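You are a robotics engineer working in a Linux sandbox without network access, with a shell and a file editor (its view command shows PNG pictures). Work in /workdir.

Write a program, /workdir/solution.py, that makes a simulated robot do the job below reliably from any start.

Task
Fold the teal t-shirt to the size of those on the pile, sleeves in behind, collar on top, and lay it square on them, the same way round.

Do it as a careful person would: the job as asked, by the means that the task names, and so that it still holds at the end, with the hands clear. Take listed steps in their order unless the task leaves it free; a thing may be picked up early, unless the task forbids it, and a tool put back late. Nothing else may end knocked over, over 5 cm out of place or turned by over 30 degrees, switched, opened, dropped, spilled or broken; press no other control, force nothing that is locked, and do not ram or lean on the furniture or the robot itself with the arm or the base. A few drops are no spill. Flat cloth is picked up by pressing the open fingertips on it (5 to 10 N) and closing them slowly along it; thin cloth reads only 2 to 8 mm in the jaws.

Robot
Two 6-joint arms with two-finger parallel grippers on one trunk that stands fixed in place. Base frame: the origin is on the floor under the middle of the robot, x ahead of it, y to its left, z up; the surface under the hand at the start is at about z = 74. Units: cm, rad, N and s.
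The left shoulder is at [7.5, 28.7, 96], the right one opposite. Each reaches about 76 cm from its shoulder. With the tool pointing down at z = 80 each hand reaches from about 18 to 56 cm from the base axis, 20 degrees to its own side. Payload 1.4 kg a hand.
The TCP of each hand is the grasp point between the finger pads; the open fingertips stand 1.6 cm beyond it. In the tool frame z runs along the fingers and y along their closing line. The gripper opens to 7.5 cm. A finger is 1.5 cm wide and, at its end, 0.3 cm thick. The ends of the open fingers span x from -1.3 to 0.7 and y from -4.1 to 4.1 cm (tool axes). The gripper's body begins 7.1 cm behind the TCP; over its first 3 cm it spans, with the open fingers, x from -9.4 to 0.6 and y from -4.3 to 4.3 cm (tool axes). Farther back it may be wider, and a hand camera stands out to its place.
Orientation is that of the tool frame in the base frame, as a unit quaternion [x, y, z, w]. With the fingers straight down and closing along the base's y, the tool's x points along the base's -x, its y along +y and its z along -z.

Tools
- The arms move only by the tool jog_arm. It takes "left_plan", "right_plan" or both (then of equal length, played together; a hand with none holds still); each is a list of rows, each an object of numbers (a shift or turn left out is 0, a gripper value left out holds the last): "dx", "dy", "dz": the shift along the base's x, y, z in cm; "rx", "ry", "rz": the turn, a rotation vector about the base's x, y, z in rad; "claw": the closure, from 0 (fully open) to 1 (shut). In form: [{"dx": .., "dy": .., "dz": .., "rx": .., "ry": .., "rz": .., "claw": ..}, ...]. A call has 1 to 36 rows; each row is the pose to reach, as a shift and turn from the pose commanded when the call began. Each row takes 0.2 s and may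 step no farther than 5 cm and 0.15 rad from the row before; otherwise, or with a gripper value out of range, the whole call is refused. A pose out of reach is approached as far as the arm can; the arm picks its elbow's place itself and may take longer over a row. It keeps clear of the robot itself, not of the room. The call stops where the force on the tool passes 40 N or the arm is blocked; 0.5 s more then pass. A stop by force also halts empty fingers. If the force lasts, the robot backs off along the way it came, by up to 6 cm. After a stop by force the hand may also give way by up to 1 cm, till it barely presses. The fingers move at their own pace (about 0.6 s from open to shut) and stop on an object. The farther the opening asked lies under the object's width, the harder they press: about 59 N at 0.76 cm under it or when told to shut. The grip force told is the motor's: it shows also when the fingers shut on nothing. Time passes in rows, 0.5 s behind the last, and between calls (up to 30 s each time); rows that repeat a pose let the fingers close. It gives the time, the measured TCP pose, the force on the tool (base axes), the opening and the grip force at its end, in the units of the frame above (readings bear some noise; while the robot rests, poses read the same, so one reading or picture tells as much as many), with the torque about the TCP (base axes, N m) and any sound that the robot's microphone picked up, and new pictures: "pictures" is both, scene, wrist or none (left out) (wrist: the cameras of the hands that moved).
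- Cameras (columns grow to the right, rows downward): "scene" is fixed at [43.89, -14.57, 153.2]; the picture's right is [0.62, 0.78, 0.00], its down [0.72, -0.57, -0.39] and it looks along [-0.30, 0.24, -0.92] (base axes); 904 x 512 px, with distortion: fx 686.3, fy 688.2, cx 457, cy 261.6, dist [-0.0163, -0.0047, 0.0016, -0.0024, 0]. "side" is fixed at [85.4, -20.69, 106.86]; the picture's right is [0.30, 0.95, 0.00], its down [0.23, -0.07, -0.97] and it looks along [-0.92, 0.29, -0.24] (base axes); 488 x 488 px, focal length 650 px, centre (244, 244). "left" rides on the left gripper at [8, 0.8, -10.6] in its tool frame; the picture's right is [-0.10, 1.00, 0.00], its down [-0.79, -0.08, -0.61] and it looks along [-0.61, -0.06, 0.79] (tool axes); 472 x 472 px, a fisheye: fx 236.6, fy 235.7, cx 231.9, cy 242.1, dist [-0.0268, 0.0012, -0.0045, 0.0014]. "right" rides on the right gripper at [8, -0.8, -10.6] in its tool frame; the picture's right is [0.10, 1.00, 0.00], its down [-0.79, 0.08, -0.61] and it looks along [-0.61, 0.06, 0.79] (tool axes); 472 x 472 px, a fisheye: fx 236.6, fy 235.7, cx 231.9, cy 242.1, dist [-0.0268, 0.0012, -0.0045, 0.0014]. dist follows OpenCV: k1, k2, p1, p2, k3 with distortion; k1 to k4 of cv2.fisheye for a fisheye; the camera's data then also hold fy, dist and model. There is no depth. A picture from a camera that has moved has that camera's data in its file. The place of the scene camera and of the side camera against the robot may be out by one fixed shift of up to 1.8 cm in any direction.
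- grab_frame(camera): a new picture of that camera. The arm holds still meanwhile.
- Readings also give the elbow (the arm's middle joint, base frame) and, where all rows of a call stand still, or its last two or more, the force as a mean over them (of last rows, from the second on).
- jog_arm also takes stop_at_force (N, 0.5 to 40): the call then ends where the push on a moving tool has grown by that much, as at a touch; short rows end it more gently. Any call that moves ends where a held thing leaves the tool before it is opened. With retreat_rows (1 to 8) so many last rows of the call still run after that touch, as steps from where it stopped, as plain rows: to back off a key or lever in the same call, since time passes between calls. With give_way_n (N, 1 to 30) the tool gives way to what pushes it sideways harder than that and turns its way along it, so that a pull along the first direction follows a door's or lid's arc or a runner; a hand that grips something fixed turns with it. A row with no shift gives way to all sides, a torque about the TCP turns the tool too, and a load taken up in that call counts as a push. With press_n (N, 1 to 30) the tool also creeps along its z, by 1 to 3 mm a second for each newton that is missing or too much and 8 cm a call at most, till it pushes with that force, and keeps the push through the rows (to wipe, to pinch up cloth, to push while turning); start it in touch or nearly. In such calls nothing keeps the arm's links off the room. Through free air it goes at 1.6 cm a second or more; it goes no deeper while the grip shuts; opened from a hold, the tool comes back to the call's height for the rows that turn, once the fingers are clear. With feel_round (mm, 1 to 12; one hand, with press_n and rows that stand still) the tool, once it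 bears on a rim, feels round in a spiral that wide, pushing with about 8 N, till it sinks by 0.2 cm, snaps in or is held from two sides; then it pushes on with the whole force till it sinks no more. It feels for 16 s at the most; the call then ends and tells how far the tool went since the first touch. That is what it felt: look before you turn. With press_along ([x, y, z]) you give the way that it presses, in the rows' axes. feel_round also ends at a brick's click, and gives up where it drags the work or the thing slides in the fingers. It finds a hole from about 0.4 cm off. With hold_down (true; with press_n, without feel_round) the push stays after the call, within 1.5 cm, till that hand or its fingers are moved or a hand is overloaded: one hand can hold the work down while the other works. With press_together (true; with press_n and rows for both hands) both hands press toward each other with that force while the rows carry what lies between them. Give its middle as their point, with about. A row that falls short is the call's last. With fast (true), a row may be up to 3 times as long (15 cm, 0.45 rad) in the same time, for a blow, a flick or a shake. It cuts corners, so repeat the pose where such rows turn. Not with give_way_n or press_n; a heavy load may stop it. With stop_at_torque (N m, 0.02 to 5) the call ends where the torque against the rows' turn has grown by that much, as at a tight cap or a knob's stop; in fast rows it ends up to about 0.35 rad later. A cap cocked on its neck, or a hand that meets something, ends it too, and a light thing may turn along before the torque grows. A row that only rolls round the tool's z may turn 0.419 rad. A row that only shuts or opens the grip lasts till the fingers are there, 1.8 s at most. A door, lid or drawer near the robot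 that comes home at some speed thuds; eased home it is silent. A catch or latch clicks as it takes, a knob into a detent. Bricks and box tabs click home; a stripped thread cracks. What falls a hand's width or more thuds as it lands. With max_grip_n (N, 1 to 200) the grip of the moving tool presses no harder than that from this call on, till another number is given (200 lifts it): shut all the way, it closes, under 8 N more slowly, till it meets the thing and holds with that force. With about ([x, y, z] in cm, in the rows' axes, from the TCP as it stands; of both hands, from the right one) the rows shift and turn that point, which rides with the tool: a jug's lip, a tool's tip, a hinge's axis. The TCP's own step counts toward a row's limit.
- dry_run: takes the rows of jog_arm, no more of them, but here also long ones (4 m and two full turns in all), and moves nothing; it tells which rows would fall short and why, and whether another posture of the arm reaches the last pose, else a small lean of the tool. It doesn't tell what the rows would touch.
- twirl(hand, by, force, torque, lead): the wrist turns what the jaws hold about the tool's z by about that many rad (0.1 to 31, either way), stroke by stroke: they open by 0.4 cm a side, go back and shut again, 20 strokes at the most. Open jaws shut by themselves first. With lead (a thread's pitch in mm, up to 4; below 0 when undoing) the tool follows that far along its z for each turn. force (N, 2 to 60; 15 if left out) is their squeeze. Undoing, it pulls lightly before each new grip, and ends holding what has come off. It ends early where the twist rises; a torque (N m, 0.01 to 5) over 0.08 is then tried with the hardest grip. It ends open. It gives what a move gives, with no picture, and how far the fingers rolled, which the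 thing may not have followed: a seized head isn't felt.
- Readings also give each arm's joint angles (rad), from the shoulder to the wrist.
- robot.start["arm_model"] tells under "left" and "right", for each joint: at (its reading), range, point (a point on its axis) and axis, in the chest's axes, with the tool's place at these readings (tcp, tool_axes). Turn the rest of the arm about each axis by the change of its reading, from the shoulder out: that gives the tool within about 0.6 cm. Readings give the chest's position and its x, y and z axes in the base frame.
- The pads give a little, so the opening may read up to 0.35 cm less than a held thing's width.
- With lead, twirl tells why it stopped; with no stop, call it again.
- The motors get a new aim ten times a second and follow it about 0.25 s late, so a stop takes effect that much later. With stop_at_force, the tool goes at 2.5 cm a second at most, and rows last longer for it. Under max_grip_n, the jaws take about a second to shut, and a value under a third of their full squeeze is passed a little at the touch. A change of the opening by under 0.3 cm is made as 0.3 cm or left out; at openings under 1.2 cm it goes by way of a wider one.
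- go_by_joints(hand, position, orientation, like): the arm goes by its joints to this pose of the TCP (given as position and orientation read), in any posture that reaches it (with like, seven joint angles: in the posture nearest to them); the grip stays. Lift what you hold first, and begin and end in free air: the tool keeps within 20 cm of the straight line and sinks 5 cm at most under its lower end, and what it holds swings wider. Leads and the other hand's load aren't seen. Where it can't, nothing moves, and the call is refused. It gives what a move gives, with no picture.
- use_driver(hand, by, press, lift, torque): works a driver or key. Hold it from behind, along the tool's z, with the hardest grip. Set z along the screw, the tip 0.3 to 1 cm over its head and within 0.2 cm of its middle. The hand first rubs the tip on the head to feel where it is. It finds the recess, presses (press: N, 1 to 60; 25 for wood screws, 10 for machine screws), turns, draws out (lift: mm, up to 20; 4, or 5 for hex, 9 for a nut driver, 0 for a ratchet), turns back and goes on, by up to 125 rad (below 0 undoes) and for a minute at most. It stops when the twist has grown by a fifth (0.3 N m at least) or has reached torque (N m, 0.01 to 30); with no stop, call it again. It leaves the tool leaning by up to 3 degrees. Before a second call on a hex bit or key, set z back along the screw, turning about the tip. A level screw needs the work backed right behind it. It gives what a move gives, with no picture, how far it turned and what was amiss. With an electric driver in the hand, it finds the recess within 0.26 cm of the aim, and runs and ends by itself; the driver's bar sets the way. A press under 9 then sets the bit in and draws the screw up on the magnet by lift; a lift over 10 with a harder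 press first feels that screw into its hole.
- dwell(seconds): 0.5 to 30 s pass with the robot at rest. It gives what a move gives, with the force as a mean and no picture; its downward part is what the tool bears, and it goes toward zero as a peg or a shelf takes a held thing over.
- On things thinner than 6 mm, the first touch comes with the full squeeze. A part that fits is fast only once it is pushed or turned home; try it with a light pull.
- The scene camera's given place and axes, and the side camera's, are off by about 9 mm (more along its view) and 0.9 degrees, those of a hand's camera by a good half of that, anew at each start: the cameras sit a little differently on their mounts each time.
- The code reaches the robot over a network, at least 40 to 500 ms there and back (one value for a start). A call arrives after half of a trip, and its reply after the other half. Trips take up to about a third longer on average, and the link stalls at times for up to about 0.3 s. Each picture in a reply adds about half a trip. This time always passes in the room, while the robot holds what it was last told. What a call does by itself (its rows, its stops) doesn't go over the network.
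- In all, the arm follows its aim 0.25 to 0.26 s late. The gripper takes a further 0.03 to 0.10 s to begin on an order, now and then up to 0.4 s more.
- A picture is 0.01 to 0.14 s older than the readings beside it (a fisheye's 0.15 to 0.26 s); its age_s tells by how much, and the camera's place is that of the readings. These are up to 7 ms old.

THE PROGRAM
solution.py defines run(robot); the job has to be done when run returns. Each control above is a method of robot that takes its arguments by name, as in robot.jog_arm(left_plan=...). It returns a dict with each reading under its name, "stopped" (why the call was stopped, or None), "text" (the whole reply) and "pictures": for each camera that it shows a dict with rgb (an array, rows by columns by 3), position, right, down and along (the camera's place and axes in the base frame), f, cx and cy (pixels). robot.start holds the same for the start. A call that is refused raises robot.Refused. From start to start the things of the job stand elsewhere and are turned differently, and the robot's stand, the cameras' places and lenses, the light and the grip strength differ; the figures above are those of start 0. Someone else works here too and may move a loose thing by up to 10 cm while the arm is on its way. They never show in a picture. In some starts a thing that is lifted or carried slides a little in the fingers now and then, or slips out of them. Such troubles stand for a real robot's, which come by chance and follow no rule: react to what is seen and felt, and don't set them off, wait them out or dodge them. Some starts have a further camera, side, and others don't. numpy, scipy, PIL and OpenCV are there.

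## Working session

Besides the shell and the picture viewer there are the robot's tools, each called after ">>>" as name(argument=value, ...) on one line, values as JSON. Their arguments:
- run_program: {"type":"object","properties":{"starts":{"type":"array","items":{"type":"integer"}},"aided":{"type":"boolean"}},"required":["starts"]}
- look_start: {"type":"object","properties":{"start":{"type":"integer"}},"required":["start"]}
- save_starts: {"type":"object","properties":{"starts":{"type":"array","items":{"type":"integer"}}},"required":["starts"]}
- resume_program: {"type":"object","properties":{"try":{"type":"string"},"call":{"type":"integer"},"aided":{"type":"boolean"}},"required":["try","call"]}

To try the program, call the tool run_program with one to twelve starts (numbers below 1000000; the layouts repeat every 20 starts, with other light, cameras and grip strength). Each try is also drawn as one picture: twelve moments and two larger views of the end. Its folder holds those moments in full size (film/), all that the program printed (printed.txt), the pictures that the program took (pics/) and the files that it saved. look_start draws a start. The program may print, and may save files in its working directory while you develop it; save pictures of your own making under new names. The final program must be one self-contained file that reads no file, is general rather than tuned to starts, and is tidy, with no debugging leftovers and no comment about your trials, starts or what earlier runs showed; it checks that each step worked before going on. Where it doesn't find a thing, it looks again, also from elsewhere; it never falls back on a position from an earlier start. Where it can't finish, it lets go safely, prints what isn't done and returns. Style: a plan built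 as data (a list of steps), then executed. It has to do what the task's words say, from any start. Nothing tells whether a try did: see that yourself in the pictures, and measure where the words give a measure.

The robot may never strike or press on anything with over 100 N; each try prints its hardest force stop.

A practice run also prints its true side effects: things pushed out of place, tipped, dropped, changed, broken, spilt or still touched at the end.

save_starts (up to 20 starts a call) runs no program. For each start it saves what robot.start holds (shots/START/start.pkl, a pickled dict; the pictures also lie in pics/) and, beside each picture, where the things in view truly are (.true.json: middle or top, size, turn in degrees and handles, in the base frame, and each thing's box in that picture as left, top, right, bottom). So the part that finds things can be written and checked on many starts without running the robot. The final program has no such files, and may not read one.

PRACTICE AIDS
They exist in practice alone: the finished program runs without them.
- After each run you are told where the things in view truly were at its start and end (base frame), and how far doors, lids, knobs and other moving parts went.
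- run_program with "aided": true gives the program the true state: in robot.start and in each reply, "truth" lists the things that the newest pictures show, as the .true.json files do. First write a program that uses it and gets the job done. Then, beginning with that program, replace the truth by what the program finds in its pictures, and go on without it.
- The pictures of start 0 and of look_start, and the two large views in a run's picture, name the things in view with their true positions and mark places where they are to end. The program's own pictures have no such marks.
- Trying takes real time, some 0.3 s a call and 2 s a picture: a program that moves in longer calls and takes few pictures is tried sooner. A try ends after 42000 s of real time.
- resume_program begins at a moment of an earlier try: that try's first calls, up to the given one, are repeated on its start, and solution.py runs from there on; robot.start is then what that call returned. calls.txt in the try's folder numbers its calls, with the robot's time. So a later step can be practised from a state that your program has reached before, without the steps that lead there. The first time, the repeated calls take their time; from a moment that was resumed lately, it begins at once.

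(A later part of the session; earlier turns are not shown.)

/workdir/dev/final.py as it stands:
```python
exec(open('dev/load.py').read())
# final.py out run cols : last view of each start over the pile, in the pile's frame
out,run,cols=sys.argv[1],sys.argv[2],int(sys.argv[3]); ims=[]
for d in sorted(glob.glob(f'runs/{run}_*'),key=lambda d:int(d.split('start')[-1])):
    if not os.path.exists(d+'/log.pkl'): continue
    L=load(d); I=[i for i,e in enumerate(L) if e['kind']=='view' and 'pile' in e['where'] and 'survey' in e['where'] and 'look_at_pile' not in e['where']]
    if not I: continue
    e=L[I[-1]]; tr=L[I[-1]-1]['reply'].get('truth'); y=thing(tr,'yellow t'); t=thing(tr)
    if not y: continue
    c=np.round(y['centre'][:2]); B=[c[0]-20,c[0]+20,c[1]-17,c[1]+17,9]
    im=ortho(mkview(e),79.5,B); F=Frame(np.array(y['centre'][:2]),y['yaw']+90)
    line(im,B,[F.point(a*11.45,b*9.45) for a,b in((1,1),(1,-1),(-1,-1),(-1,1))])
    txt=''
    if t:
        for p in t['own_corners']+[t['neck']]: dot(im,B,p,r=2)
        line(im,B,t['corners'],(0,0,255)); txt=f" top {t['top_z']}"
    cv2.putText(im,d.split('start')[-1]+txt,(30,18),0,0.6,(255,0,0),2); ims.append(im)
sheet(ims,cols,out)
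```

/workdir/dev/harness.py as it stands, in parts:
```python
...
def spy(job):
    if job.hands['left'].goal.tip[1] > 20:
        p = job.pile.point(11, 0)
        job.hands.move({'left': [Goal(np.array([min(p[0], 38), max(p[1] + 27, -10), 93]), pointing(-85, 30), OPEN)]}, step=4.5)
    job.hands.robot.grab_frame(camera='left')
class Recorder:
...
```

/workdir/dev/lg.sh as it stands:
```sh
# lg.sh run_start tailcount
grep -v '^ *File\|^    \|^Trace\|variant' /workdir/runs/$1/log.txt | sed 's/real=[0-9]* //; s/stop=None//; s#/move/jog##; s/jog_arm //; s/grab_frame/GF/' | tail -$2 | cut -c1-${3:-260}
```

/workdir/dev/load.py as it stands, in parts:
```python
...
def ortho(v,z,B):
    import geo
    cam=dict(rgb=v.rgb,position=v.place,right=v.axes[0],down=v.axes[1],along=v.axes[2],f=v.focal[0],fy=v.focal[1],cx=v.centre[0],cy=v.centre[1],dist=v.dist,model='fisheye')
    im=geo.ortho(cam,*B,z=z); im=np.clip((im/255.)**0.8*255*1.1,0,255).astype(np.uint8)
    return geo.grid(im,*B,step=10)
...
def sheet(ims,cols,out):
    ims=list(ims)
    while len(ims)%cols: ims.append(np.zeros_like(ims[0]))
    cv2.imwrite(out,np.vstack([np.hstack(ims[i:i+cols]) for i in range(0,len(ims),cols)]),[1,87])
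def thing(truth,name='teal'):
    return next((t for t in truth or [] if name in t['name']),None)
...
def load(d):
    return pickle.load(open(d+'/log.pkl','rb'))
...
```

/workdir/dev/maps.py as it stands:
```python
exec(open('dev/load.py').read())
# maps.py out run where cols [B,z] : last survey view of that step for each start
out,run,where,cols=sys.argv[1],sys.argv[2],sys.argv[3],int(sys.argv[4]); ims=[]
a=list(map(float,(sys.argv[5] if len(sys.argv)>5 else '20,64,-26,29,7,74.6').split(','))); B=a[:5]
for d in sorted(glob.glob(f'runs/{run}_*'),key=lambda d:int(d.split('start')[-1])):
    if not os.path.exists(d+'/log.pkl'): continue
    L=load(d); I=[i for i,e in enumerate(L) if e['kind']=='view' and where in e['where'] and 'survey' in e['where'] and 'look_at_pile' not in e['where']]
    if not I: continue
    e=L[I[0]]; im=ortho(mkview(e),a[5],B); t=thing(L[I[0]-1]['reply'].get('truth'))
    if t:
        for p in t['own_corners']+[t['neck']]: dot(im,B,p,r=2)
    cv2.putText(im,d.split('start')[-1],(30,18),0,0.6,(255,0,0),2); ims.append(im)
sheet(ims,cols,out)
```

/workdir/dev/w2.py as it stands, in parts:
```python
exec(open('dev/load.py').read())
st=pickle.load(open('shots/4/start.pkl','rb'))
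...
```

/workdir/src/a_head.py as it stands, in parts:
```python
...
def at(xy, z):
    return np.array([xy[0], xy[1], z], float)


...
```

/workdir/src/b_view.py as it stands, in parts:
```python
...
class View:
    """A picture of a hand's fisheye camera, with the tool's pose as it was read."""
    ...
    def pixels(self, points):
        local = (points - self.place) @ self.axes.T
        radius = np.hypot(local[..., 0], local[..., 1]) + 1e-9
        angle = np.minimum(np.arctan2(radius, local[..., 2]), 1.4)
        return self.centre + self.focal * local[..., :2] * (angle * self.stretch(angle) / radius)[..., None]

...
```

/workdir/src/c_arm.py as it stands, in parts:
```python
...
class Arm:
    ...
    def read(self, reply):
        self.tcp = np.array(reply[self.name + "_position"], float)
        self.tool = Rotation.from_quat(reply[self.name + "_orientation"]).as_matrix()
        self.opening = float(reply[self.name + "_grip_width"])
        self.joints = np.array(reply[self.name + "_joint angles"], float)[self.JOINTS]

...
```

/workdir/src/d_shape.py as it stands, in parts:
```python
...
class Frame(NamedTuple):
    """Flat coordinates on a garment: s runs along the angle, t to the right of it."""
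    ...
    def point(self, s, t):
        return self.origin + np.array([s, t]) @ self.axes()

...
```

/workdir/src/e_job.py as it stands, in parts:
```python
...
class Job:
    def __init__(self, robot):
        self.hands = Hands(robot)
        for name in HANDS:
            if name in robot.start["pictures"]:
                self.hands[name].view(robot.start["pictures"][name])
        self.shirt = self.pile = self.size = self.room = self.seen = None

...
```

>>> run_program(starts=[724,746,768,790,811,833,855,877,883,905,927,958], aided=true)

```text
start 724: the program ran to its end; ended at 110 s after 52 calls; force stops 0; side effects: none; picture: runs/011_start724/film.png
truly, at the start (base frame, cm): teal t-shirt middle [39.6, -1.8, 75.2], its own corners (two of the hem, then the upper outer ends) [[47.1, 15.1, 75.1], [42.6, 12.4, 74.2], [54.1, 2.6, 74.8], [41.0, -11.5, 74.6]], the middle of its top edge [40.8, -19.5, 74.2], 47% lying open; folded yellow t-shirt middle [38.6, -40.8, 77.1], turned -78.0 degrees; folded white t-shirt middle [38.5, -39.9, 75.0], turned -80.0 degrees
truly, at the end (base frame, cm): teal t-shirt middle [38.2, -40.8, 79.7], its own corners (two of the hem, then the upper outer ends) [[43.2, -34.6, 78.5], [42.3, -46.1, 78.6], [40.4, -38.3, 80.5], [42.9, -28.1, 74.1]], the middle of its top edge [47.2, -39.0, 78.9], 30% lying open; folded yellow t-shirt middle [38.6, -40.8, 77.1], turned -78.0 degrees; folded white t-shirt middle [38.5, -39.9, 75.0], turned -80.0 degrees

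start 746: the program ran to its end; ended at 54 s after 32 calls; force stops 0; side effects: child tee is still touched; picture: runs/011_start746/film.png
truly, at the start (base frame, cm): teal t-shirt middle [33.9, -9.5, 75.2], its own corners (two of the hem, then the upper outer ends) [[41.1, 7.6, 75.1], [36.7, 4.7, 74.2], [48.3, -4.8, 74.8], [35.5, -19.1, 74.6]], the middle of its top edge [35.5, -27.2, 74.2], 47% lying open; folded yellow t-shirt middle [44.9, -46.7, 77.1], turned -95.0 degrees; folded white t-shirt middle [44.7, -46.8, 75.0], turned -98.0 degrees
truly, at the end (base frame, cm): teal t-shirt middle [35.0, 0.3, 74.8], its own corners (two of the hem, then the upper outer ends) [[31.8, 22.8, 74.9], [37.0, 21.1, 74.9], [33.2, -11.2, 77.7], [37.0, -8.3, 74.6]], the middle of its top edge [36.3, -18.9, 74.2], 52% lying open
cut short: right hand out of reach, approached as far as the arm can: row 11 (row 11: the arm would meet the other arm; short by 0.9 cm and 0.017 rad)

start 768: the program ran to its end; ended at 99 s after 53 calls; force stops 0; side effects: none; picture: runs/011_start768/film.png
truly, at the start (base frame, cm): teal t-shirt middle [42.7, -8.5, 75.2], its own corners (two of the hem, then the upper outer ends) [[49.6, 8.7, 75.1], [45.2, 5.8, 74.2], [57.0, -3.6, 74.8], [44.5, -18.1, 74.6]], the middle of its top edge [44.6, -26.1, 74.2], 47% lying open; folded yellow t-shirt middle [38.4, -49.8, 77.1], turned -105.0 degrees; folded white t-shirt middle [38.2, -49.6, 75.0], turned -107.0 degrees
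truly, at the end (base frame, cm): teal t-shirt middle [36.7, -50.4, 80.0], its own corners (two of the hem, then the upper outer ends) [[48.2, -44.1, 78.3], [42.6, -56.7, 79.1], [41.5, -45.8, 78.7], [38.5, -51.9, 80.9]], the middle of its top edge [46.7, -53.2, 78.3], 26% lying open; folded yellow t-shirt middle [38.4, -49.8, 77.1], turned -105.0 degrees; folded white t-shirt middle [38.2, -49.6, 75.0], turned -107.0 degrees

start 790: the program ran to its end; ended at 101 s after 58 calls; force stops 0; side effects: none; picture: runs/011_start790/film.png
truly, at the start (base frame, cm): teal t-shirt middle [33.3, 0.1, 75.2], its own corners (two of the hem, then the upper outer ends) [[39.2, 17.7, 75.1], [34.9, 14.5, 74.2], [47.3, 5.9, 74.8], [35.7, -9.4, 74.6]], the middle of its top edge [36.2, -17.4, 74.2], 48% lying open; folded yellow t-shirt middle [45.3, -40.6, 77.1], turned -74.0 degrees; folded white t-shirt middle [45.2, -39.9, 75.0], turned -76.0 degrees
truly, at the end (base frame, cm): teal t-shirt middle [45.0, -42.2, 80.0], its own corners (two of the hem, then the upper outer ends) [[51.4, -33.0, 79.3], [48.5, -46.8, 78.3], [45.2, -42.6, 78.7], [46.7, -43.9, 80.3]], the middle of its top edge [52.7, -40.1, 78.3], 25% lying open; folded yellow t-shirt middle [45.3, -40.6, 77.1], turned -74.0 degrees; folded white t-shirt middle [45.2, -39.9, 75.0], turned -76.0 degrees

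start 811: the program ran to its end; ended at 37 s after 22 calls; force stops 0; side effects: child tee is still touched; picture: runs/011_start811/film.png
truly, at the start (base frame, cm): teal t-shirt middle [36.6, -11.9, 75.2], its own corners (two of the hem, then the upper outer ends) [[40.3, 6.3, 75.1], [36.5, 2.6, 74.2], [49.8, -4.5, 74.9], [40.1, -21.0, 74.6]], the middle of its top edge [41.6, -28.9, 74.2], 47% lying open; folded yellow t-shirt middle [50.4, -49.9, 77.1], turned -87.0 degrees; folded white t-shirt middle [50.5, -49.5, 75.0], turned -89.0 degrees
truly, at the end (base frame, cm): teal t-shirt middle [39.2, 0.6, 74.5], its own corners (two of the hem, then the upper outer ends) [[32.6, 23.9, 75.9], [52.4, 20.8, 74.1], [60.7, -12.4, 74.1], [36.6, -7.8, 74.7]], the middle of its top edge [35.1, -18.5, 74.2], 80% lying open; checked napkin middle [83.9, -10.5, 75.3], its own corners [[98.1, 4.2, 74.0], [72.3, 7.0, 74.0], [73.0, -27.0, 74.0], [89.2, -28.6, 74.0]], 65% lying open; bread basket middle [84.0, 24.0, 76.0], turned 90.0 degrees; wooden cruet stand middle [78.6, -44.0, 75.3], turned 90.0 degrees; white salt pot middle [91.0, -34.0, 77.3], turned 90.0 degrees; folded white t-shirt middle [50.5, -49.5, 75.0], turned -89.0 degrees; folded yellow t-shirt middle [50.4, -49.9, 77.1], turned -87.0 degrees; yellow oil cruet middle [91.0, -40.5, 79.8], turned 90.0 degrees
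<run_path>.Trouble: the fingers shut on nothing

start 833: the program ran to its end; ended at 102 s after 54 calls; force stops 0; side effects: none; picture: runs/011_start833/film.png
truly, at the start (base frame, cm): teal t-shirt middle [47.9, -3.9, 75.2], its own corners (two of the hem, then the upper outer ends) [[57.4, 12.0, 75.1], [52.6, 9.8, 74.2], [62.8, -1.2, 74.9], [48.2, -13.7, 74.6]], the middle of its top edge [47.0, -21.6, 74.2], 47% lying open; folded yellow t-shirt middle [45.6, -40.3, 77.1], turned -91.0 degrees; folded white t-shirt middle [45.4, -40.1, 75.0], turned -93.0 degrees
truly, at the end (base frame, cm): teal t-shirt middle [46.5, -39.6, 80.1], its own corners (two of the hem, then the upper outer ends) [[51.7, -37.4, 78.3], [49.5, -39.8, 78.3], [54.8, -36.7, 78.3], [52.6, -40.4, 79.2]], the middle of its top edge [56.4, -39.0, 78.3], 26% lying open; folded yellow t-shirt middle [45.6, -40.3, 77.1], turned -91.0 degrees; folded white t-shirt middle [45.4, -40.1, 75.0], turned -93.0 degrees

start 855: the program ran to its end; ended at 54 s after 26 calls; force stops 0; side effects: none; picture: runs/011_start855/film.png
truly, at the start (base frame, cm): teal t-shirt middle [37.8, 2.6, 75.2], its own corners (two of the hem, then the upper outer ends) [[47.2, 18.6, 75.1], [42.4, 16.4, 74.2], [52.7, 5.3, 74.9], [38.1, -7.2, 74.6]], the middle of its top edge [37.0, -15.1, 74.2], 47% lying open; folded yellow t-shirt middle [40.2, -36.1, 77.1], turned -91.0 degrees; folded white t-shirt middle [40.0, -36.0, 75.0], turned -94.0 degrees
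truly, at the end (base frame, cm): teal t-shirt middle [33.1, -0.2, 74.9], its own corners (two of the hem, then the upper outer ends) [[32.2, 22.4, 76.0], [33.7, 19.2, 74.9], [31.4, -13.0, 76.7], [35.5, -9.6, 74.5]], the middle of its top edge [32.6, -18.9, 74.2], 48% lying open; bread basket middle [79.0, 34.0, 76.0], turned 90.0 degrees
<run_path>.Moved: the shirt has moved

start 877: the program ran to its end; ended at 54 s after 33 calls; force stops 0; side effects: bread basket was pushed out of place; picture: runs/011_start877/film.png
truly, at the start (base frame, cm): teal t-shirt middle [37.2, -8.7, 75.2], its own corners (two of the hem, then the upper outer ends) [[39.5, 9.7, 75.1], [36.0, 5.8, 74.2], [49.8, -0.3, 74.9], [41.4, -17.5, 74.6]], the middle of its top edge [43.5, -25.3, 74.2], 47% lying open; folded yellow t-shirt middle [40.4, -47.6, 77.1], turned -74.0 degrees; folded white t-shirt middle [40.2, -46.8, 75.0], turned -76.0 degrees
truly, at the end (base frame, cm): teal t-shirt middle [47.9, 4.9, 74.6], its own corners (two of the hem, then the upper outer ends) [[51.3, 28.1, 75.8], [67.7, 20.3, 74.6], [61.8, -12.9, 74.6], [43.3, -1.9, 74.8]], the middle of its top edge [37.1, -11.7, 74.2], 75% lying open; bread basket middle [80.4, 24.4, 76.0], turned 96.0 degrees; checked napkin middle [73.9, -10.5, 75.3], its own corners [[88.1, 4.2, 74.0], [62.3, 6.9, 74.0], [63.0, -27.0, 74.0], [79.2, -28.6, 74.0]], 65% lying open
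 cut short: left hand out of reach, approached as far as the arm can: row 13 (row 13: the arm would meet the other arm; short by 0.3 cm and 0.052 rad)

start 883: the program ran to its end; ended at 38 s after 20 calls; force stops 0; side effects: child tee is still touched; picture: runs/011_start883/film.png
truly, at the start (base frame, cm): teal t-shirt middle [42.8, 2.5, 75.2], its own corners (two of the hem, then the upper outer ends) [[45.0, 20.9, 75.1], [41.5, 16.9, 74.2], [55.3, 11.0, 74.8], [47.0, -6.3, 74.6]], the middle of its top edge [49.2, -14.0, 74.2], 46% lying open; folded yellow t-shirt middle [48.0, -37.9, 77.1], turned -122.0 degrees; folded white t-shirt middle [47.8, -37.1, 75.0], turned -124.0 degrees
truly, at the end (base frame, cm): teal t-shirt middle [39.2, 2.1, 74.6], its own corners (two of the hem, then the upper outer ends) [[32.3, 24.5, 75.1], [50.6, 23.1, 74.4], [61.6, -9.0, 75.1], [36.8, -6.1, 75.0]], the middle of its top edge [36.5, -17.3, 74.2], 77% lying open; checked napkin middle [78.9, -0.5, 75.3], its own corners [[93.1, 14.2, 74.0], [67.3, 17.0, 74.0], [68.0, -17.0, 74.0], [84.2, -18.6, 74.0]], 65% lying open; bread basket middle [79.0, 34.0, 76.0], turned 90.0 degrees; white salt pot middle [86.0, -24.0, 77.3], turned 90.0 degrees; folded white t-shirt middle [47.8, -37.1, 75.0], turned -124.0 degrees; folded yellow t-shirt middle [48.0, -37.9, 77.1], turned -122.0 degrees; yellow oil cruet middle [86.0, -30.5, 79.8], turned 90.0 degrees; blue saffron pot middle [84.8, -37.5, 77.3], turned 90.0 degrees
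<run_path>.Trouble: the fingers shut on nothing

start 905: the program ran to its end; ended at 58 s after 28 calls; force stops 0; side effects: child tee is still touched; picture: runs/011_start905/film.png
truly, at the start (base frame, cm): teal t-shirt middle [36.2, 10.5, 75.2], its own corners (two of the hem, then the upper outer ends) [[44.6, 27.1, 75.1], [39.9, 24.5, 74.2], [50.9, 14.2, 74.8], [37.2, 0.8, 74.6]], the middle of its top edge [36.6, -7.2, 74.2], 47% lying open; folded yellow t-shirt middle [36.0, -27.9, 77.1], turned -92.0 degrees; folded white t-shirt middle [35.9, -27.8, 75.0], turned -95.0 degrees
truly, at the end (base frame, cm): teal t-shirt middle [33.8, 7.4, 74.7], its own corners (two of the hem, then the upper outer ends) [[31.4, 29.3, 75.4], [41.2, 28.5, 74.6], [29.8, -2.5, 76.6], [34.7, -2.8, 74.5]], the middle of its top edge [32.6, -12.2, 74.2], 59% lying open; bread basket middle [74.0, 44.0, 76.0], turned 90.0 degrees; checked napkin middle [73.9, 9.5, 75.3], its own corners [[88.1, 24.2, 74.0], [62.3, 27.0, 74.0], [63.0, -7.0, 74.0], [79.2, -8.6, 74.0]], 65% lying open
ut short: right hand out of reach, approached as far as the arm can: row 9 (row 9: the arm would meet the robot's body; short by 0.6 cm and 0.017 rad)

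start 927: the program ran to its end; ended at 132 s after 72 calls; force stops 0; side effects: none; picture: runs/011_start927/film.png
truly, at the start (base frame, cm): teal t-shirt middle [30.7, -2.2, 75.2], its own corners (two of the hem, then the upper outer ends) [[36.2, 15.5, 75.1], [32.0, 12.2, 74.2], [44.5, 3.9, 74.9], [33.3, -11.6, 74.6]], the middle of its top edge [34.0, -19.6, 74.2], 47% lying open; folded yellow t-shirt middle [32.5, -40.8, 77.1], turned -71.0 degrees; folded white t-shirt middle [32.3, -40.3, 75.0], turned -74.0 degrees
truly, at the end (base frame, cm): teal t-shirt middle [30.6, -42.4, 80.0], its own corners (two of the hem, then the upper outer ends) [[36.2, -33.6, 78.3], [36.1, -46.6, 78.6], [33.8, -39.4, 79.0], [34.0, -43.9, 80.0]], the middle of its top edge [39.1, -40.8, 78.3], 27% lying open; folded yellow t-shirt middle [32.5, -40.8, 77.1], turned -71.0 degrees; folded white t-shirt middle [32.3, -40.3, 75.0], turned -74.0 degrees; bread basket middle [69.0, 34.0, 76.0], turned 90.0 degrees

start 958: the program ran to its end; ended at 56 s after 29 calls; force stops 0; side effects: child tee is still touched; picture: runs/011_start958/film.png
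truly, at the start (base frame, cm): teal t-shirt middle [46.9, 3.5, 75.2], its own corners (two of the hem, then the upper outer ends) [[50.9, 21.6, 75.1], [47.0, 18.0, 74.2], [60.2, 10.7, 74.8], [50.2, -5.7, 74.6]], the middle of its top edge [51.6, -13.6, 74.2], 47% lying open; folded yellow t-shirt middle [41.9, -34.5, 77.1], turned -84.0 degrees; folded white t-shirt middle [41.9, -33.8, 75.0], turned -86.0 degrees
truly, at the end (base frame, cm): teal t-shirt middle [34.2, 2.2, 74.8], its own corners (two of the hem, then the upper outer ends) [[30.2, 25.7, 74.9], [36.1, 22.8, 75.7], [29.9, -12.7, 76.1], [36.3, -6.8, 74.5]], the middle of its top edge [35.2, -16.9, 74.2], 49% lying open; bread basket middle [84.0, 34.0, 76.0], turned 90.0 degrees
<run_path>.Trouble: the fingers shut on nothing
```

```bash
cd /workdir; python3 dev/final.py view/c.jpg 011 5; python3 dev/maps.py view/a.jpg 011 fold_in_half 6 18,48,-24,14,7,75.5; python3 dev/maps.py view/b.jpg 011 fold_far 4 18,48,-24,32,7,74.8; python3 dev/maps.py view/d.jpg 011 lay_out 4 18,68,-24,31,5.5,74.6; for k in 811 855 877 883 958; do echo == $k; sh dev/lg.sh 011_start$k 13 210 | grep -v GF; done
```

```text
== 811
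18 fold_far_side/pinch t=33.1  | l n=12 p=[53.35, 19.48, 82.04] F=[-6.3, 1.2, -0.2] w=3.48 g=0.0 | r n=12 p=[59.53, -9.59, 81.52] F=[-6.2, -0.5, 0.1] w=3.45 g=0.1
  # miss {'left': [-0.21, 0.06, 0.25], 'right': [-0.05, -0.46, 0.13]}
  # slip {'name': 'left', 'slip': [0.68, 0.03, -0.02], 'doubt': 0.0, 'goal': [53.53, 19.29, 74.2]}
  # slip {'name': 'right', 'slip': [-0.16, -0.06, -0.39], 'doubt': 0.0, 'goal': [59.96, -8.2, 74.2]}
21 fold_far_side/pinch t=36.2  | l n=9 p=[52.99, 19.48, 75.57] F=[1.5, 1.0, 9.7] w=3.48 g=0.0 | r n=9 p=[60.08, -9.03, 75.79] F=[0.8, -2.3, 9.3] w=3.45 g=0.1
  # miss {'left': [0.13, 0.04, -0.02], 'right': [0.37, 0.09, 0.65]}
  # sunk {'sunk': {'left': 0.02, 'right': -0.65}}
22 fold_far_side/pinch t=37.3  | l n=2 p=[52.28, 19.6, 75.59] F=[-5.2, 1.2, 7.1] w=0.27 g=53.7 | r n=2 p=[59.68, -8.61, 75.77] F=[-4.1, -0.9, 8.4] w=0.0 g=36.2
  # miss {'left': [-0.6, 0.22, -0.0], 'right': [-0.1, 0.5, 0.53]}
  # held {'widths': {'left': 0.27, 'right': 0.0}}
<run_path>.Trouble: the fingers shut on nothing
== 855
21 fold_far_side t=43.4  | l n=17 p=[35.38, 18.77, 77.39] F=[0.9, -0.4, 1.7] w=0.3 g=56.1 | r n=17 p=[30.58, -13.18, 77.22] F=[2.2, 0.7, 1.8] w=0.2 g=55.8
  # miss {'left': [-0.48, 0.28, -0.27], 'right': [-0.48, -0.19, -0.47]}
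22 fold_far_side/let_go t=45.6  | l n=7 p=[34.03, 17.66, 87.04] F=[-0.2, -0.2, -1.2] w=3.5 g=0.1 | r n=7 p=[29.0, -12.33, 87.13] F=[-0.1, 1.1, -1.5] w=3.5 g=0.0
  # miss {'left': [0.73, -0.7, 0.39], 'right': [0.56, 0.91, 0.47]}
23 fold_far_side/look_at_shirt/survey t=49.6  | l n=16 p=[32.59, 36.03, 94.55] F=[-2.9, -1.0, -0.9] w=7.5 g=0.1 | r n=16 p=[31.41, -1.11, 100.72] F=[-3.2, -3.6, -2.1] w=7.5 g=0.0
  # miss {'left': [-0.33, -0.05, -0.02], 'right': [-0.24, -0.07, 0.16]}
  # strip {'frame': [[33.25, -20.12], 90.94], 'hem': {1: 41.56, -1: 42.1}, 'widths': [[9.85, -8.62], [9.02, -8.01], [8.4, -7.88], [8.49, -7.24], [7.91, -6.37]]}
25 fold_in_half/pinch t=53.1  | l n=11 p=[38.86, 20.49, 81.92] F=[-2.9, 1.8, 0.3] w=3.5 g=0.1 | r n=11 p=[26.66, 20.05, 81.89] F=[-1.4, -4.5, 0.0] w=3.5 g=0.1
  # miss {'left': [0.33, -0.03, -0.02], 'right': [-0.14, 0.12, 0.17]}
  # slip {'name': 'left', 'slip': [0.0, -0.89, 0.1], 'doubt': 0.44, 'goal': [38.5, 20.52, 74.3]}
<run_path>.Moved: the shirt has moved
== 877
27 fold_far_side/look_at_shirt/survey t=47.2  | l n=4 p=[32.66, 36.05, 94.68] F=[3.3, 0.3, 0.7] w=7.52 g=0.0 | r n=4 p=[29.35, -3.03, 102.63] F=[-2.1, -2.9, -1.8] w=7.52 g=0.1
  # miss {'left': [-0.21, -0.03, 0.06], 'right': [-0.06, 0.02, 0.13]}
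29 fold_far_side/look_at_shirt/survey t=48.8  | l n=4 p=[33.0, 36.08, 94.52] F=[0.9, 0.4, 1.5] w=7.52 g=0.1 | r n=4 p=[35.52, -7.23, 100.4] F=[-0.4, 0.0, 1.0] w=7.52 g=0.2
  # miss {'left': [0.14, -0.01, -0.1], 'right': [0.12, -0.05, -0.07]}
31 fold_far_side/look_at_shirt/survey t=50.8  | l n=6 p=[32.65, 36.11, 94.46] F=[-1.1, -1.9, -1.6] w=7.52 g=0.0 | r n=6 p=[35.03, -13.97, 100.71] F=[2.4, 2.0, 1.4] w=7.52 g=0.1
  # miss {'left': [-0.26, -0.03, -0.12], 'right': [-0.34, 0.03, 0.2]}
  # strip {'frame': [[36.12, -12.5], 70.03], 'hem': {1: 42.68, -1: 42.38}, 'widths': [[22.65, -6.93], [21.08, -6.8], [18.46, -6.66], [18.79, -6.04], [13.56, -5.05]]}
33 fold_in_half/pinch t=54.4  | l n=20 p=[54.88, 25.79, 84.39] F=[-4.4, 0.0, -0.1] w=4.48 g=0.1 | r n=20 p=[45.04, 21.47, 85.21] F=[-2.1, -4.5, 1.3] w=4.48 g=0.0
<run_path>.Trouble: a move was cut short: left hand out of reach, approached as far as the arm can: row 13 (row 13: the arm would meet the other arm; short by 0.3 cm and 0.052 rad)
== 883
16 fold_far_side/pinch t=32.6  | l n=13 p=[51.79, 23.8, 82.04] F=[-5.2, 1.9, -0.6] w=4.48 g=0.0 | r n=13 p=[59.06, -3.89, 81.32] F=[-5.8, -2.2, -0.2] w=4.51 g=0.2
  # miss {'left': [-0.11, 0.09, 0.22], 'right': [0.03, -0.16, -0.17]}
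  # slip {'name': 'left', 'slip': [0.51, 2.41, -0.06], 'doubt': 0.0, 'goal': [51.91, 23.75, 74.2]}
  # slip {'name': 'right', 'slip': [0.15, 0.07, -0.66], 'doubt': 0.0, 'goal': [59.28, -2.76, 74.2]}
19 fold_far_side/pinch t=36.0  | l n=10 p=[51.46, 21.25, 75.66] F=[1.3, -1.2, 8.1] w=4.48 g=0.1 | r n=10 p=[59.37, -3.42, 76.46] F=[0.1, -0.5, 11.2] w=4.51 g=0.1
  # miss {'left': [0.05, -0.09, 0.06], 'right': [0.55, 0.45, 1.32]}
  # sunk {'sunk': {'left': -0.06, 'right': -1.32}}
20 fold_far_side/pinch t=37.6  | l n=2 p=[50.49, 21.5, 75.6] F=[-4.1, 1.2, 7.5] w=0.26 g=52.3 | r n=2 p=[58.61, -3.08, 76.34] F=[-1.0, 0.0, 13.3] w=0.0 g=33.1
  # miss {'left': [-0.91, 0.2, 0.04], 'right': [-0.2, 0.74, 1.19]}
  # held {'widths': {'left': 0.26, 'right': 0.0}}
<run_path>.Trouble: the fingers shut on nothing
== 958
25 fold_in_half/pinch t=51.4  | l n=14 p=[41.94, 23.73, 81.65] F=[-3.3, 0.8, -0.3] w=4.51 g=0.1 | r n=14 p=[27.98, 23.46, 81.71] F=[-2.2, -4.6, -0.6] w=4.48 g=0.2
  # miss {'left': [-0.07, -0.0, -0.06], 'right': [-0.14, -0.15, 0.07]}
  # slip {'name': 'left', 'slip': [0.12, 0.08, 0.06], 'doubt': 0.0, 'goal': [41.73, 22.97, 74.3]}
  # slip {'name': 'right', 'slip': [1.09, -0.88, -1.47], 'doubt': 0.0, 'goal': [28.47, 24.43, 74.3]}
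28 fold_in_half/pinch t=54.7  | l n=9 p=[41.95, 23.88, 75.8] F=[-0.5, 0.5, 11.6] w=4.48 g=0.2 | r n=9 p=[26.76, 24.54, 77.21] F=[-0.7, -5.1, 16.2] w=4.46 g=0.2
  # miss {'left': [0.06, 0.23, 0.29], 'right': [-0.25, 0.01, 1.82]}
  # sunk {'sunk': {'left': -0.29, 'right': -1.82}}
29 fold_in_half/pinch t=55.8  | l n=2 p=[43.75, 23.72, 75.48] F=[1.4, 2.1, 9.1] w=0.0 g=35.8 | r n=2 p=[27.03, 24.93, 77.1] F=[-2.7, -2.4, 13.0] w=0.32 g=51.8
  # miss {'left': [1.99, 0.09, 0.01], 'right': [0.01, 0.43, 1.65]}
  # held {'widths': {'left': 0.0, 'right': 0.32}}
<run_path>.Trouble: the fingers shut on nothing
```

View /workdir/view/b.jpg

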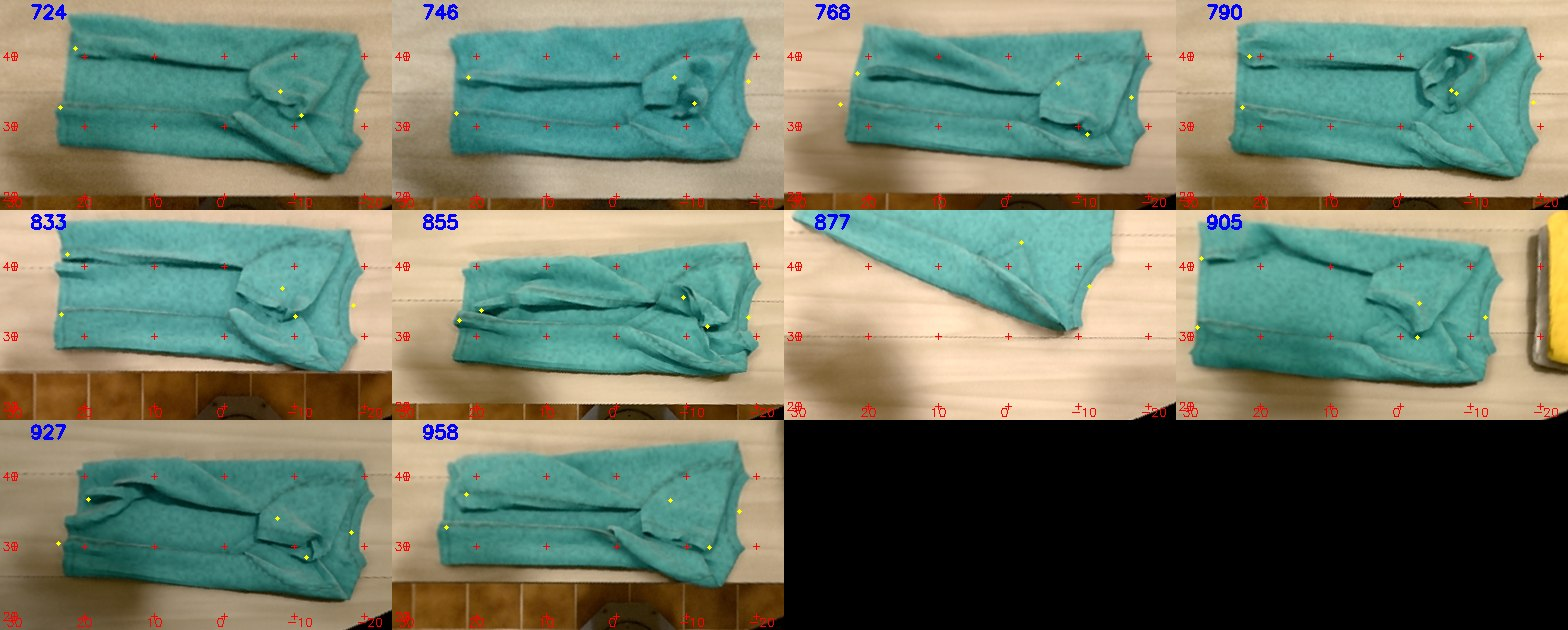

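View /workdir/view/a.jpg

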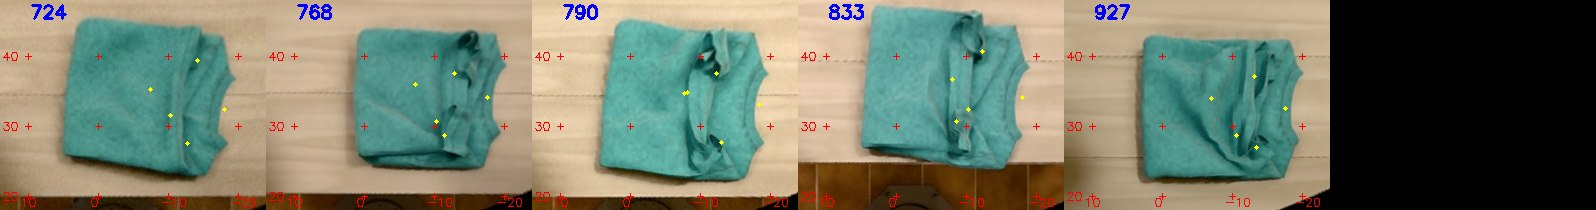

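View /workdir/view/c.jpg

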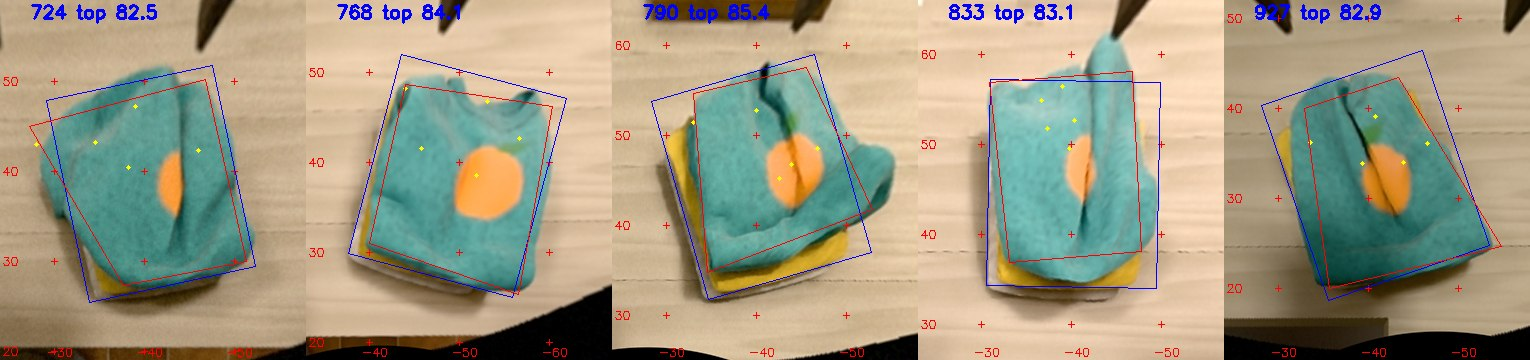

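```bash
cd /workdir; cat > dev/spy.py <<'E'
exec(open('dev/load.py').read())
# spy.py out run starts... : left-camera pictures during the carry, as level pinhole views
out,run=sys.argv[1],sys.argv[2]; rows=[]
for k in sys.argv[3:]:
    L=load(f'runs/{run}_start{k}'); ims=[]
    for e in L:
        if e['kind']=='grab_frame' and 'spy' in e['where']:
            p=e['reply']['pictures']['left']; v=View.__new__(View); v.focal=np.array([p['f'],p['fy']]); v.centre=np.array([p['cx'],p['cy']]); v.dist=np.array(p['dist']); v.axes=np.array([p[n] for n in('right','down','along')]); v.place=np.array(p['position'])
            y=thing(e['reply'].get('truth'),'yellow t') or y0; y0=y; c=y['centre']
            X,Z=np.meshgrid(np.linspace(c[0]+22,c[0]-18,300),np.linspace(108,68,300))
            px=v.pixels(np.dstack([X,np.full_like(X,c[1]),Z])).astype(np.float32)
            im=cv2.remap(np.ascontiguousarray(p['rgb'][...,::-1]),px[...,0],px[...,1],cv2.INTER_CUBIC); im=np.uint8((im/255.)**0.7*255)
            cv2.putText(im,k,(3,14),0,0.5,(0,255,255),1); ims.append(im)
    rows+=ims; n=len(ims)
sheet(rows,n,out)
E
python3 dev/spy.py view/a.jpg 011 724 768 790 927
```

```text
(no output)
```

View /workdir/view/a.jpg

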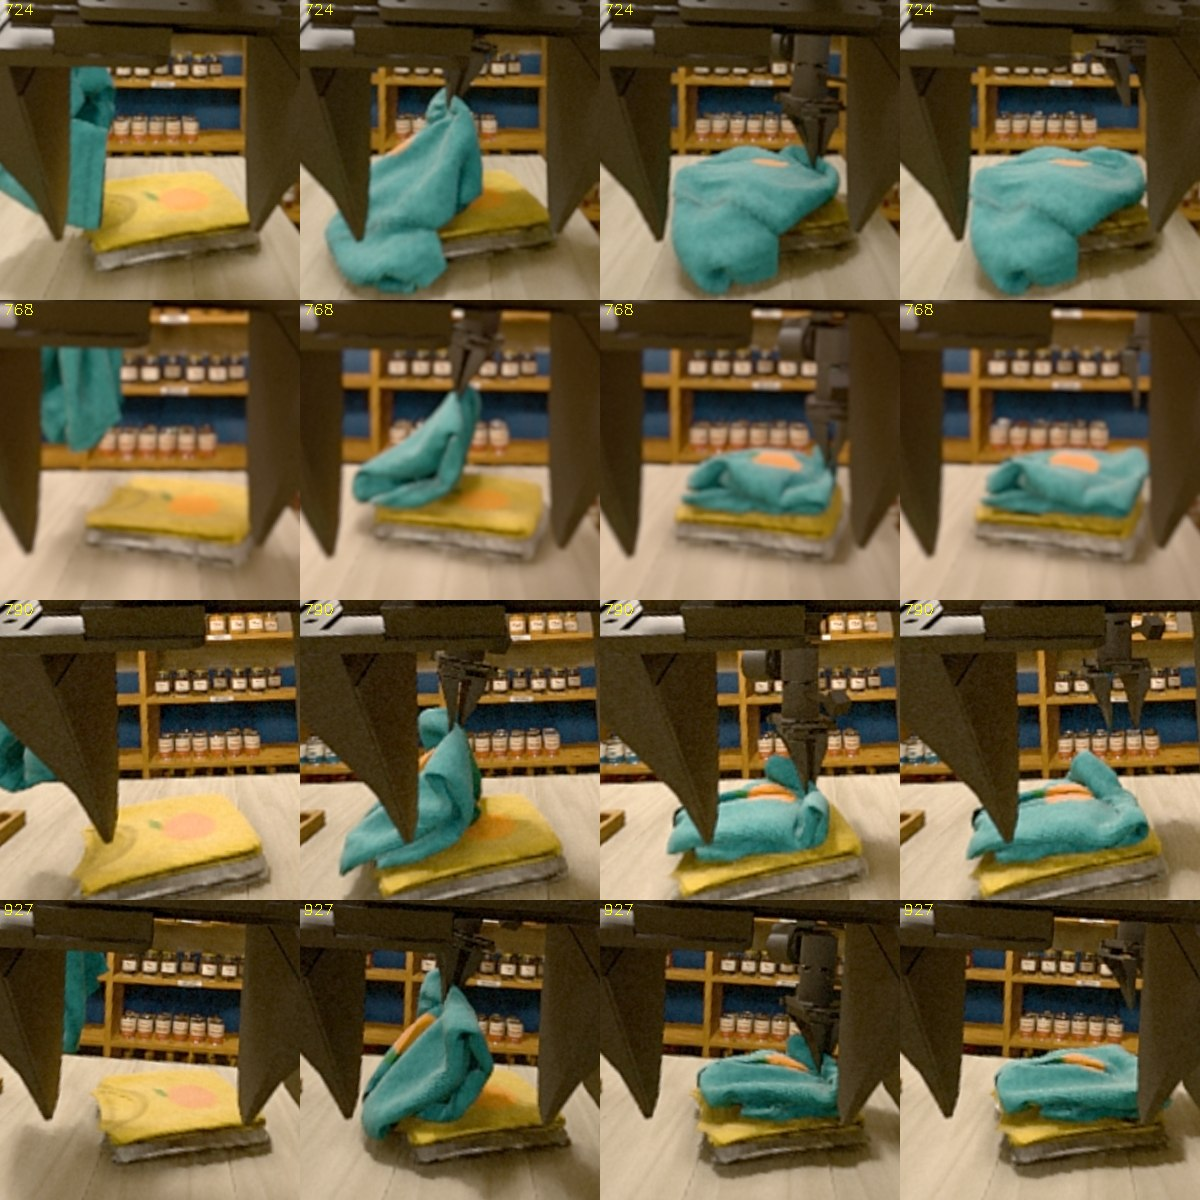

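```bash
cd /workdir; head -3 runs/011_start724/calls.txt | cut -c1-200; sed -n '28,40p' runs/011_start724/calls.txt | cut -c1-120; grep -v '#' runs/011_start724/log.txt | sed -n '28,38p' | cut -c1-90; cat > dev/w5.py <<'E'
exec(open('dev/load.py').read())
for k in range(20):
    T=json.load(open(f'shots/{k}/pics/000_scene.true.json'))['things']; y=thing(T,'yellow t'); t=thing(T)
    if not y: print(k,'-'); continue
    F=Frame(np.array(y['centre'][:2]),y['yaw']+90); S=np.array([7.5,28.7,96])
    d=lambda s,t,z: round(float(np.linalg.norm(at(F.point(s,t),z)-S)))
    print(k,y['centre'][:2],y['yaw']+90,'nearL',d(-10.5,-8.5,82),'midL',d(0,-8.5,92),'farL',d(10,-8.5,101),'farL low',d(9,-8.5,82),'nearR',d(-10.5,8.5,82))
E
python3 dev/w5.py; python3 dev/maps.py view/d.jpg 011 lay_out 6 18,68,-24,31,4.6,74.6
```

```text
1 2.3 s jog_arm
2 2.7 s grab_frame
3 5.7 s jog_arm
28 58.7 s jog_arm
29 60.4 s jog_arm
30 63.6 s jog_arm
31 66.3 s jog_arm
32 68.9 s jog_arm
33 72.6 s jog_arm
34 72.9 s grab_frame
35 75.8 s jog_arm
36 76.2 s grab_frame
37 80.0 s jog_arm
38 80.3 s grab_frame
39 83.2 s jog_arm
40 85.0 s jog_arm
28 jog_arm fold_in_half/pinch/move/jog t=58.7 real=1087 stop=None | l n=9 p=[44.03, 20.96,
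29 jog_arm fold_in_half/pinch/move/jog t=60.4 real=1146 stop=None | l n=2 p=[43.56, 20.81,
30 jog_arm fold_in_half/move/jog t=63.6 real=1235 stop=None | l n=11 p=[42.17, 5.29, 89.91
31 jog_arm fold_in_half/move/jog t=66.3 real=1317 stop=None | l n=9 p=[40.95, -10.54, 78.8
32 jog_arm fold_in_half/let_go/move/jog t=68.9 real=1374 stop=None | l n=8 p=[41.72, -13.6
33 jog_arm fold_in_half/look_at_shirt/survey/move/jog t=72.6 real=1382 stop=None | l n=14 
34 grab_frame fold_in_half/look_at_shirt/survey/view t=None real=1385 stop=None
35 jog_arm lay_on_pile/look_at_pile/survey/move/jog t=75.8 real=1392 stop=None | l n=9 p=[
36 grab_frame lay_on_pile/look_at_pile/survey/view t=None real=1394 stop=None
37 jog_arm lay_on_pile/pinch/move/jog t=80.0 real=1402 stop=None | r n=13 p=[35.73, 3.36, 
38 grab_frame lay_on_pile/pinch/view t=None real=1404 stop=None
0 [45.3, -38.8] -12.0 nearL 66 midL 71 farL 79 farL low 79 nearR 79
1 [37.7, -45.8] 11.0 nearL 72 midL 72 farL 75 farL low 76 nearR 89
2 [42.2, -40.6] 6.0 nearL 68 midL 70 farL 74 farL low 75 nearR 84
3 [48.0, -37.9] -32.0 nearL 66 midL 75 farL 84 farL low 84 nearR 75
4 [38.6, -40.8] 12.0 nearL 68 midL 68 farL 71 farL low 72 nearR 84
5 [36.0, -27.8] -2.0 nearL 53 midL 56 farL 62 farL low 63 nearR 68
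6 [44.9, -46.7] -5.0 nearL 73 midL 77 farL 83 farL low 84 nearR 88
7 [32.5, -40.8] 19.0 nearL 68 midL 65 farL 66 farL low 68 nearR 84
8 [38.4, -49.8] -15.0 nearL 73 midL 78 farL 85 farL low 85 nearR 87
9 [47.8, -35.4] 13.0 nearL 66 midL 68 farL 72 farL low 73 nearR 82
10 [45.3, -40.6] 16.0 nearL 70 midL 71 farL 74 farL low 75 nearR 87
11 [50.4, -49.9] 3.0 nearL 79 midL 82 farL 87 farL low 88 nearR 95
12 [38.1, -39.6] -14.0 nearL 63 midL 68 farL 76 farL low 76 nearR 78
13 [45.6, -40.3] -1.0 nearL 68 midL 72 farL 78 farL low 78 nearR 83
14 [42.6, -34.1] 22.0 nearL 64 midL 64 farL 66 farL low 67 nearR 81
15 [40.2, -36.1] -1.0 nearL 62 midL 65 farL 71 farL low 72 nearR 78
16 [38.2, -41.2] 14.0 nearL 68 midL 68 farL 71 farL low 72 nearR 85
17 [40.4, -47.6] 16.0 nearL 75 midL 75 farL 77 farL low 78 nearR 92
18 [41.9, -34.5] 6.0 nearL 62 midL 64 farL 69 farL low 70 nearR 78
19 [40.2, -39.7] -22.0 nearL 64 midL 70 farL 79 farL low 79 nearR 76
```

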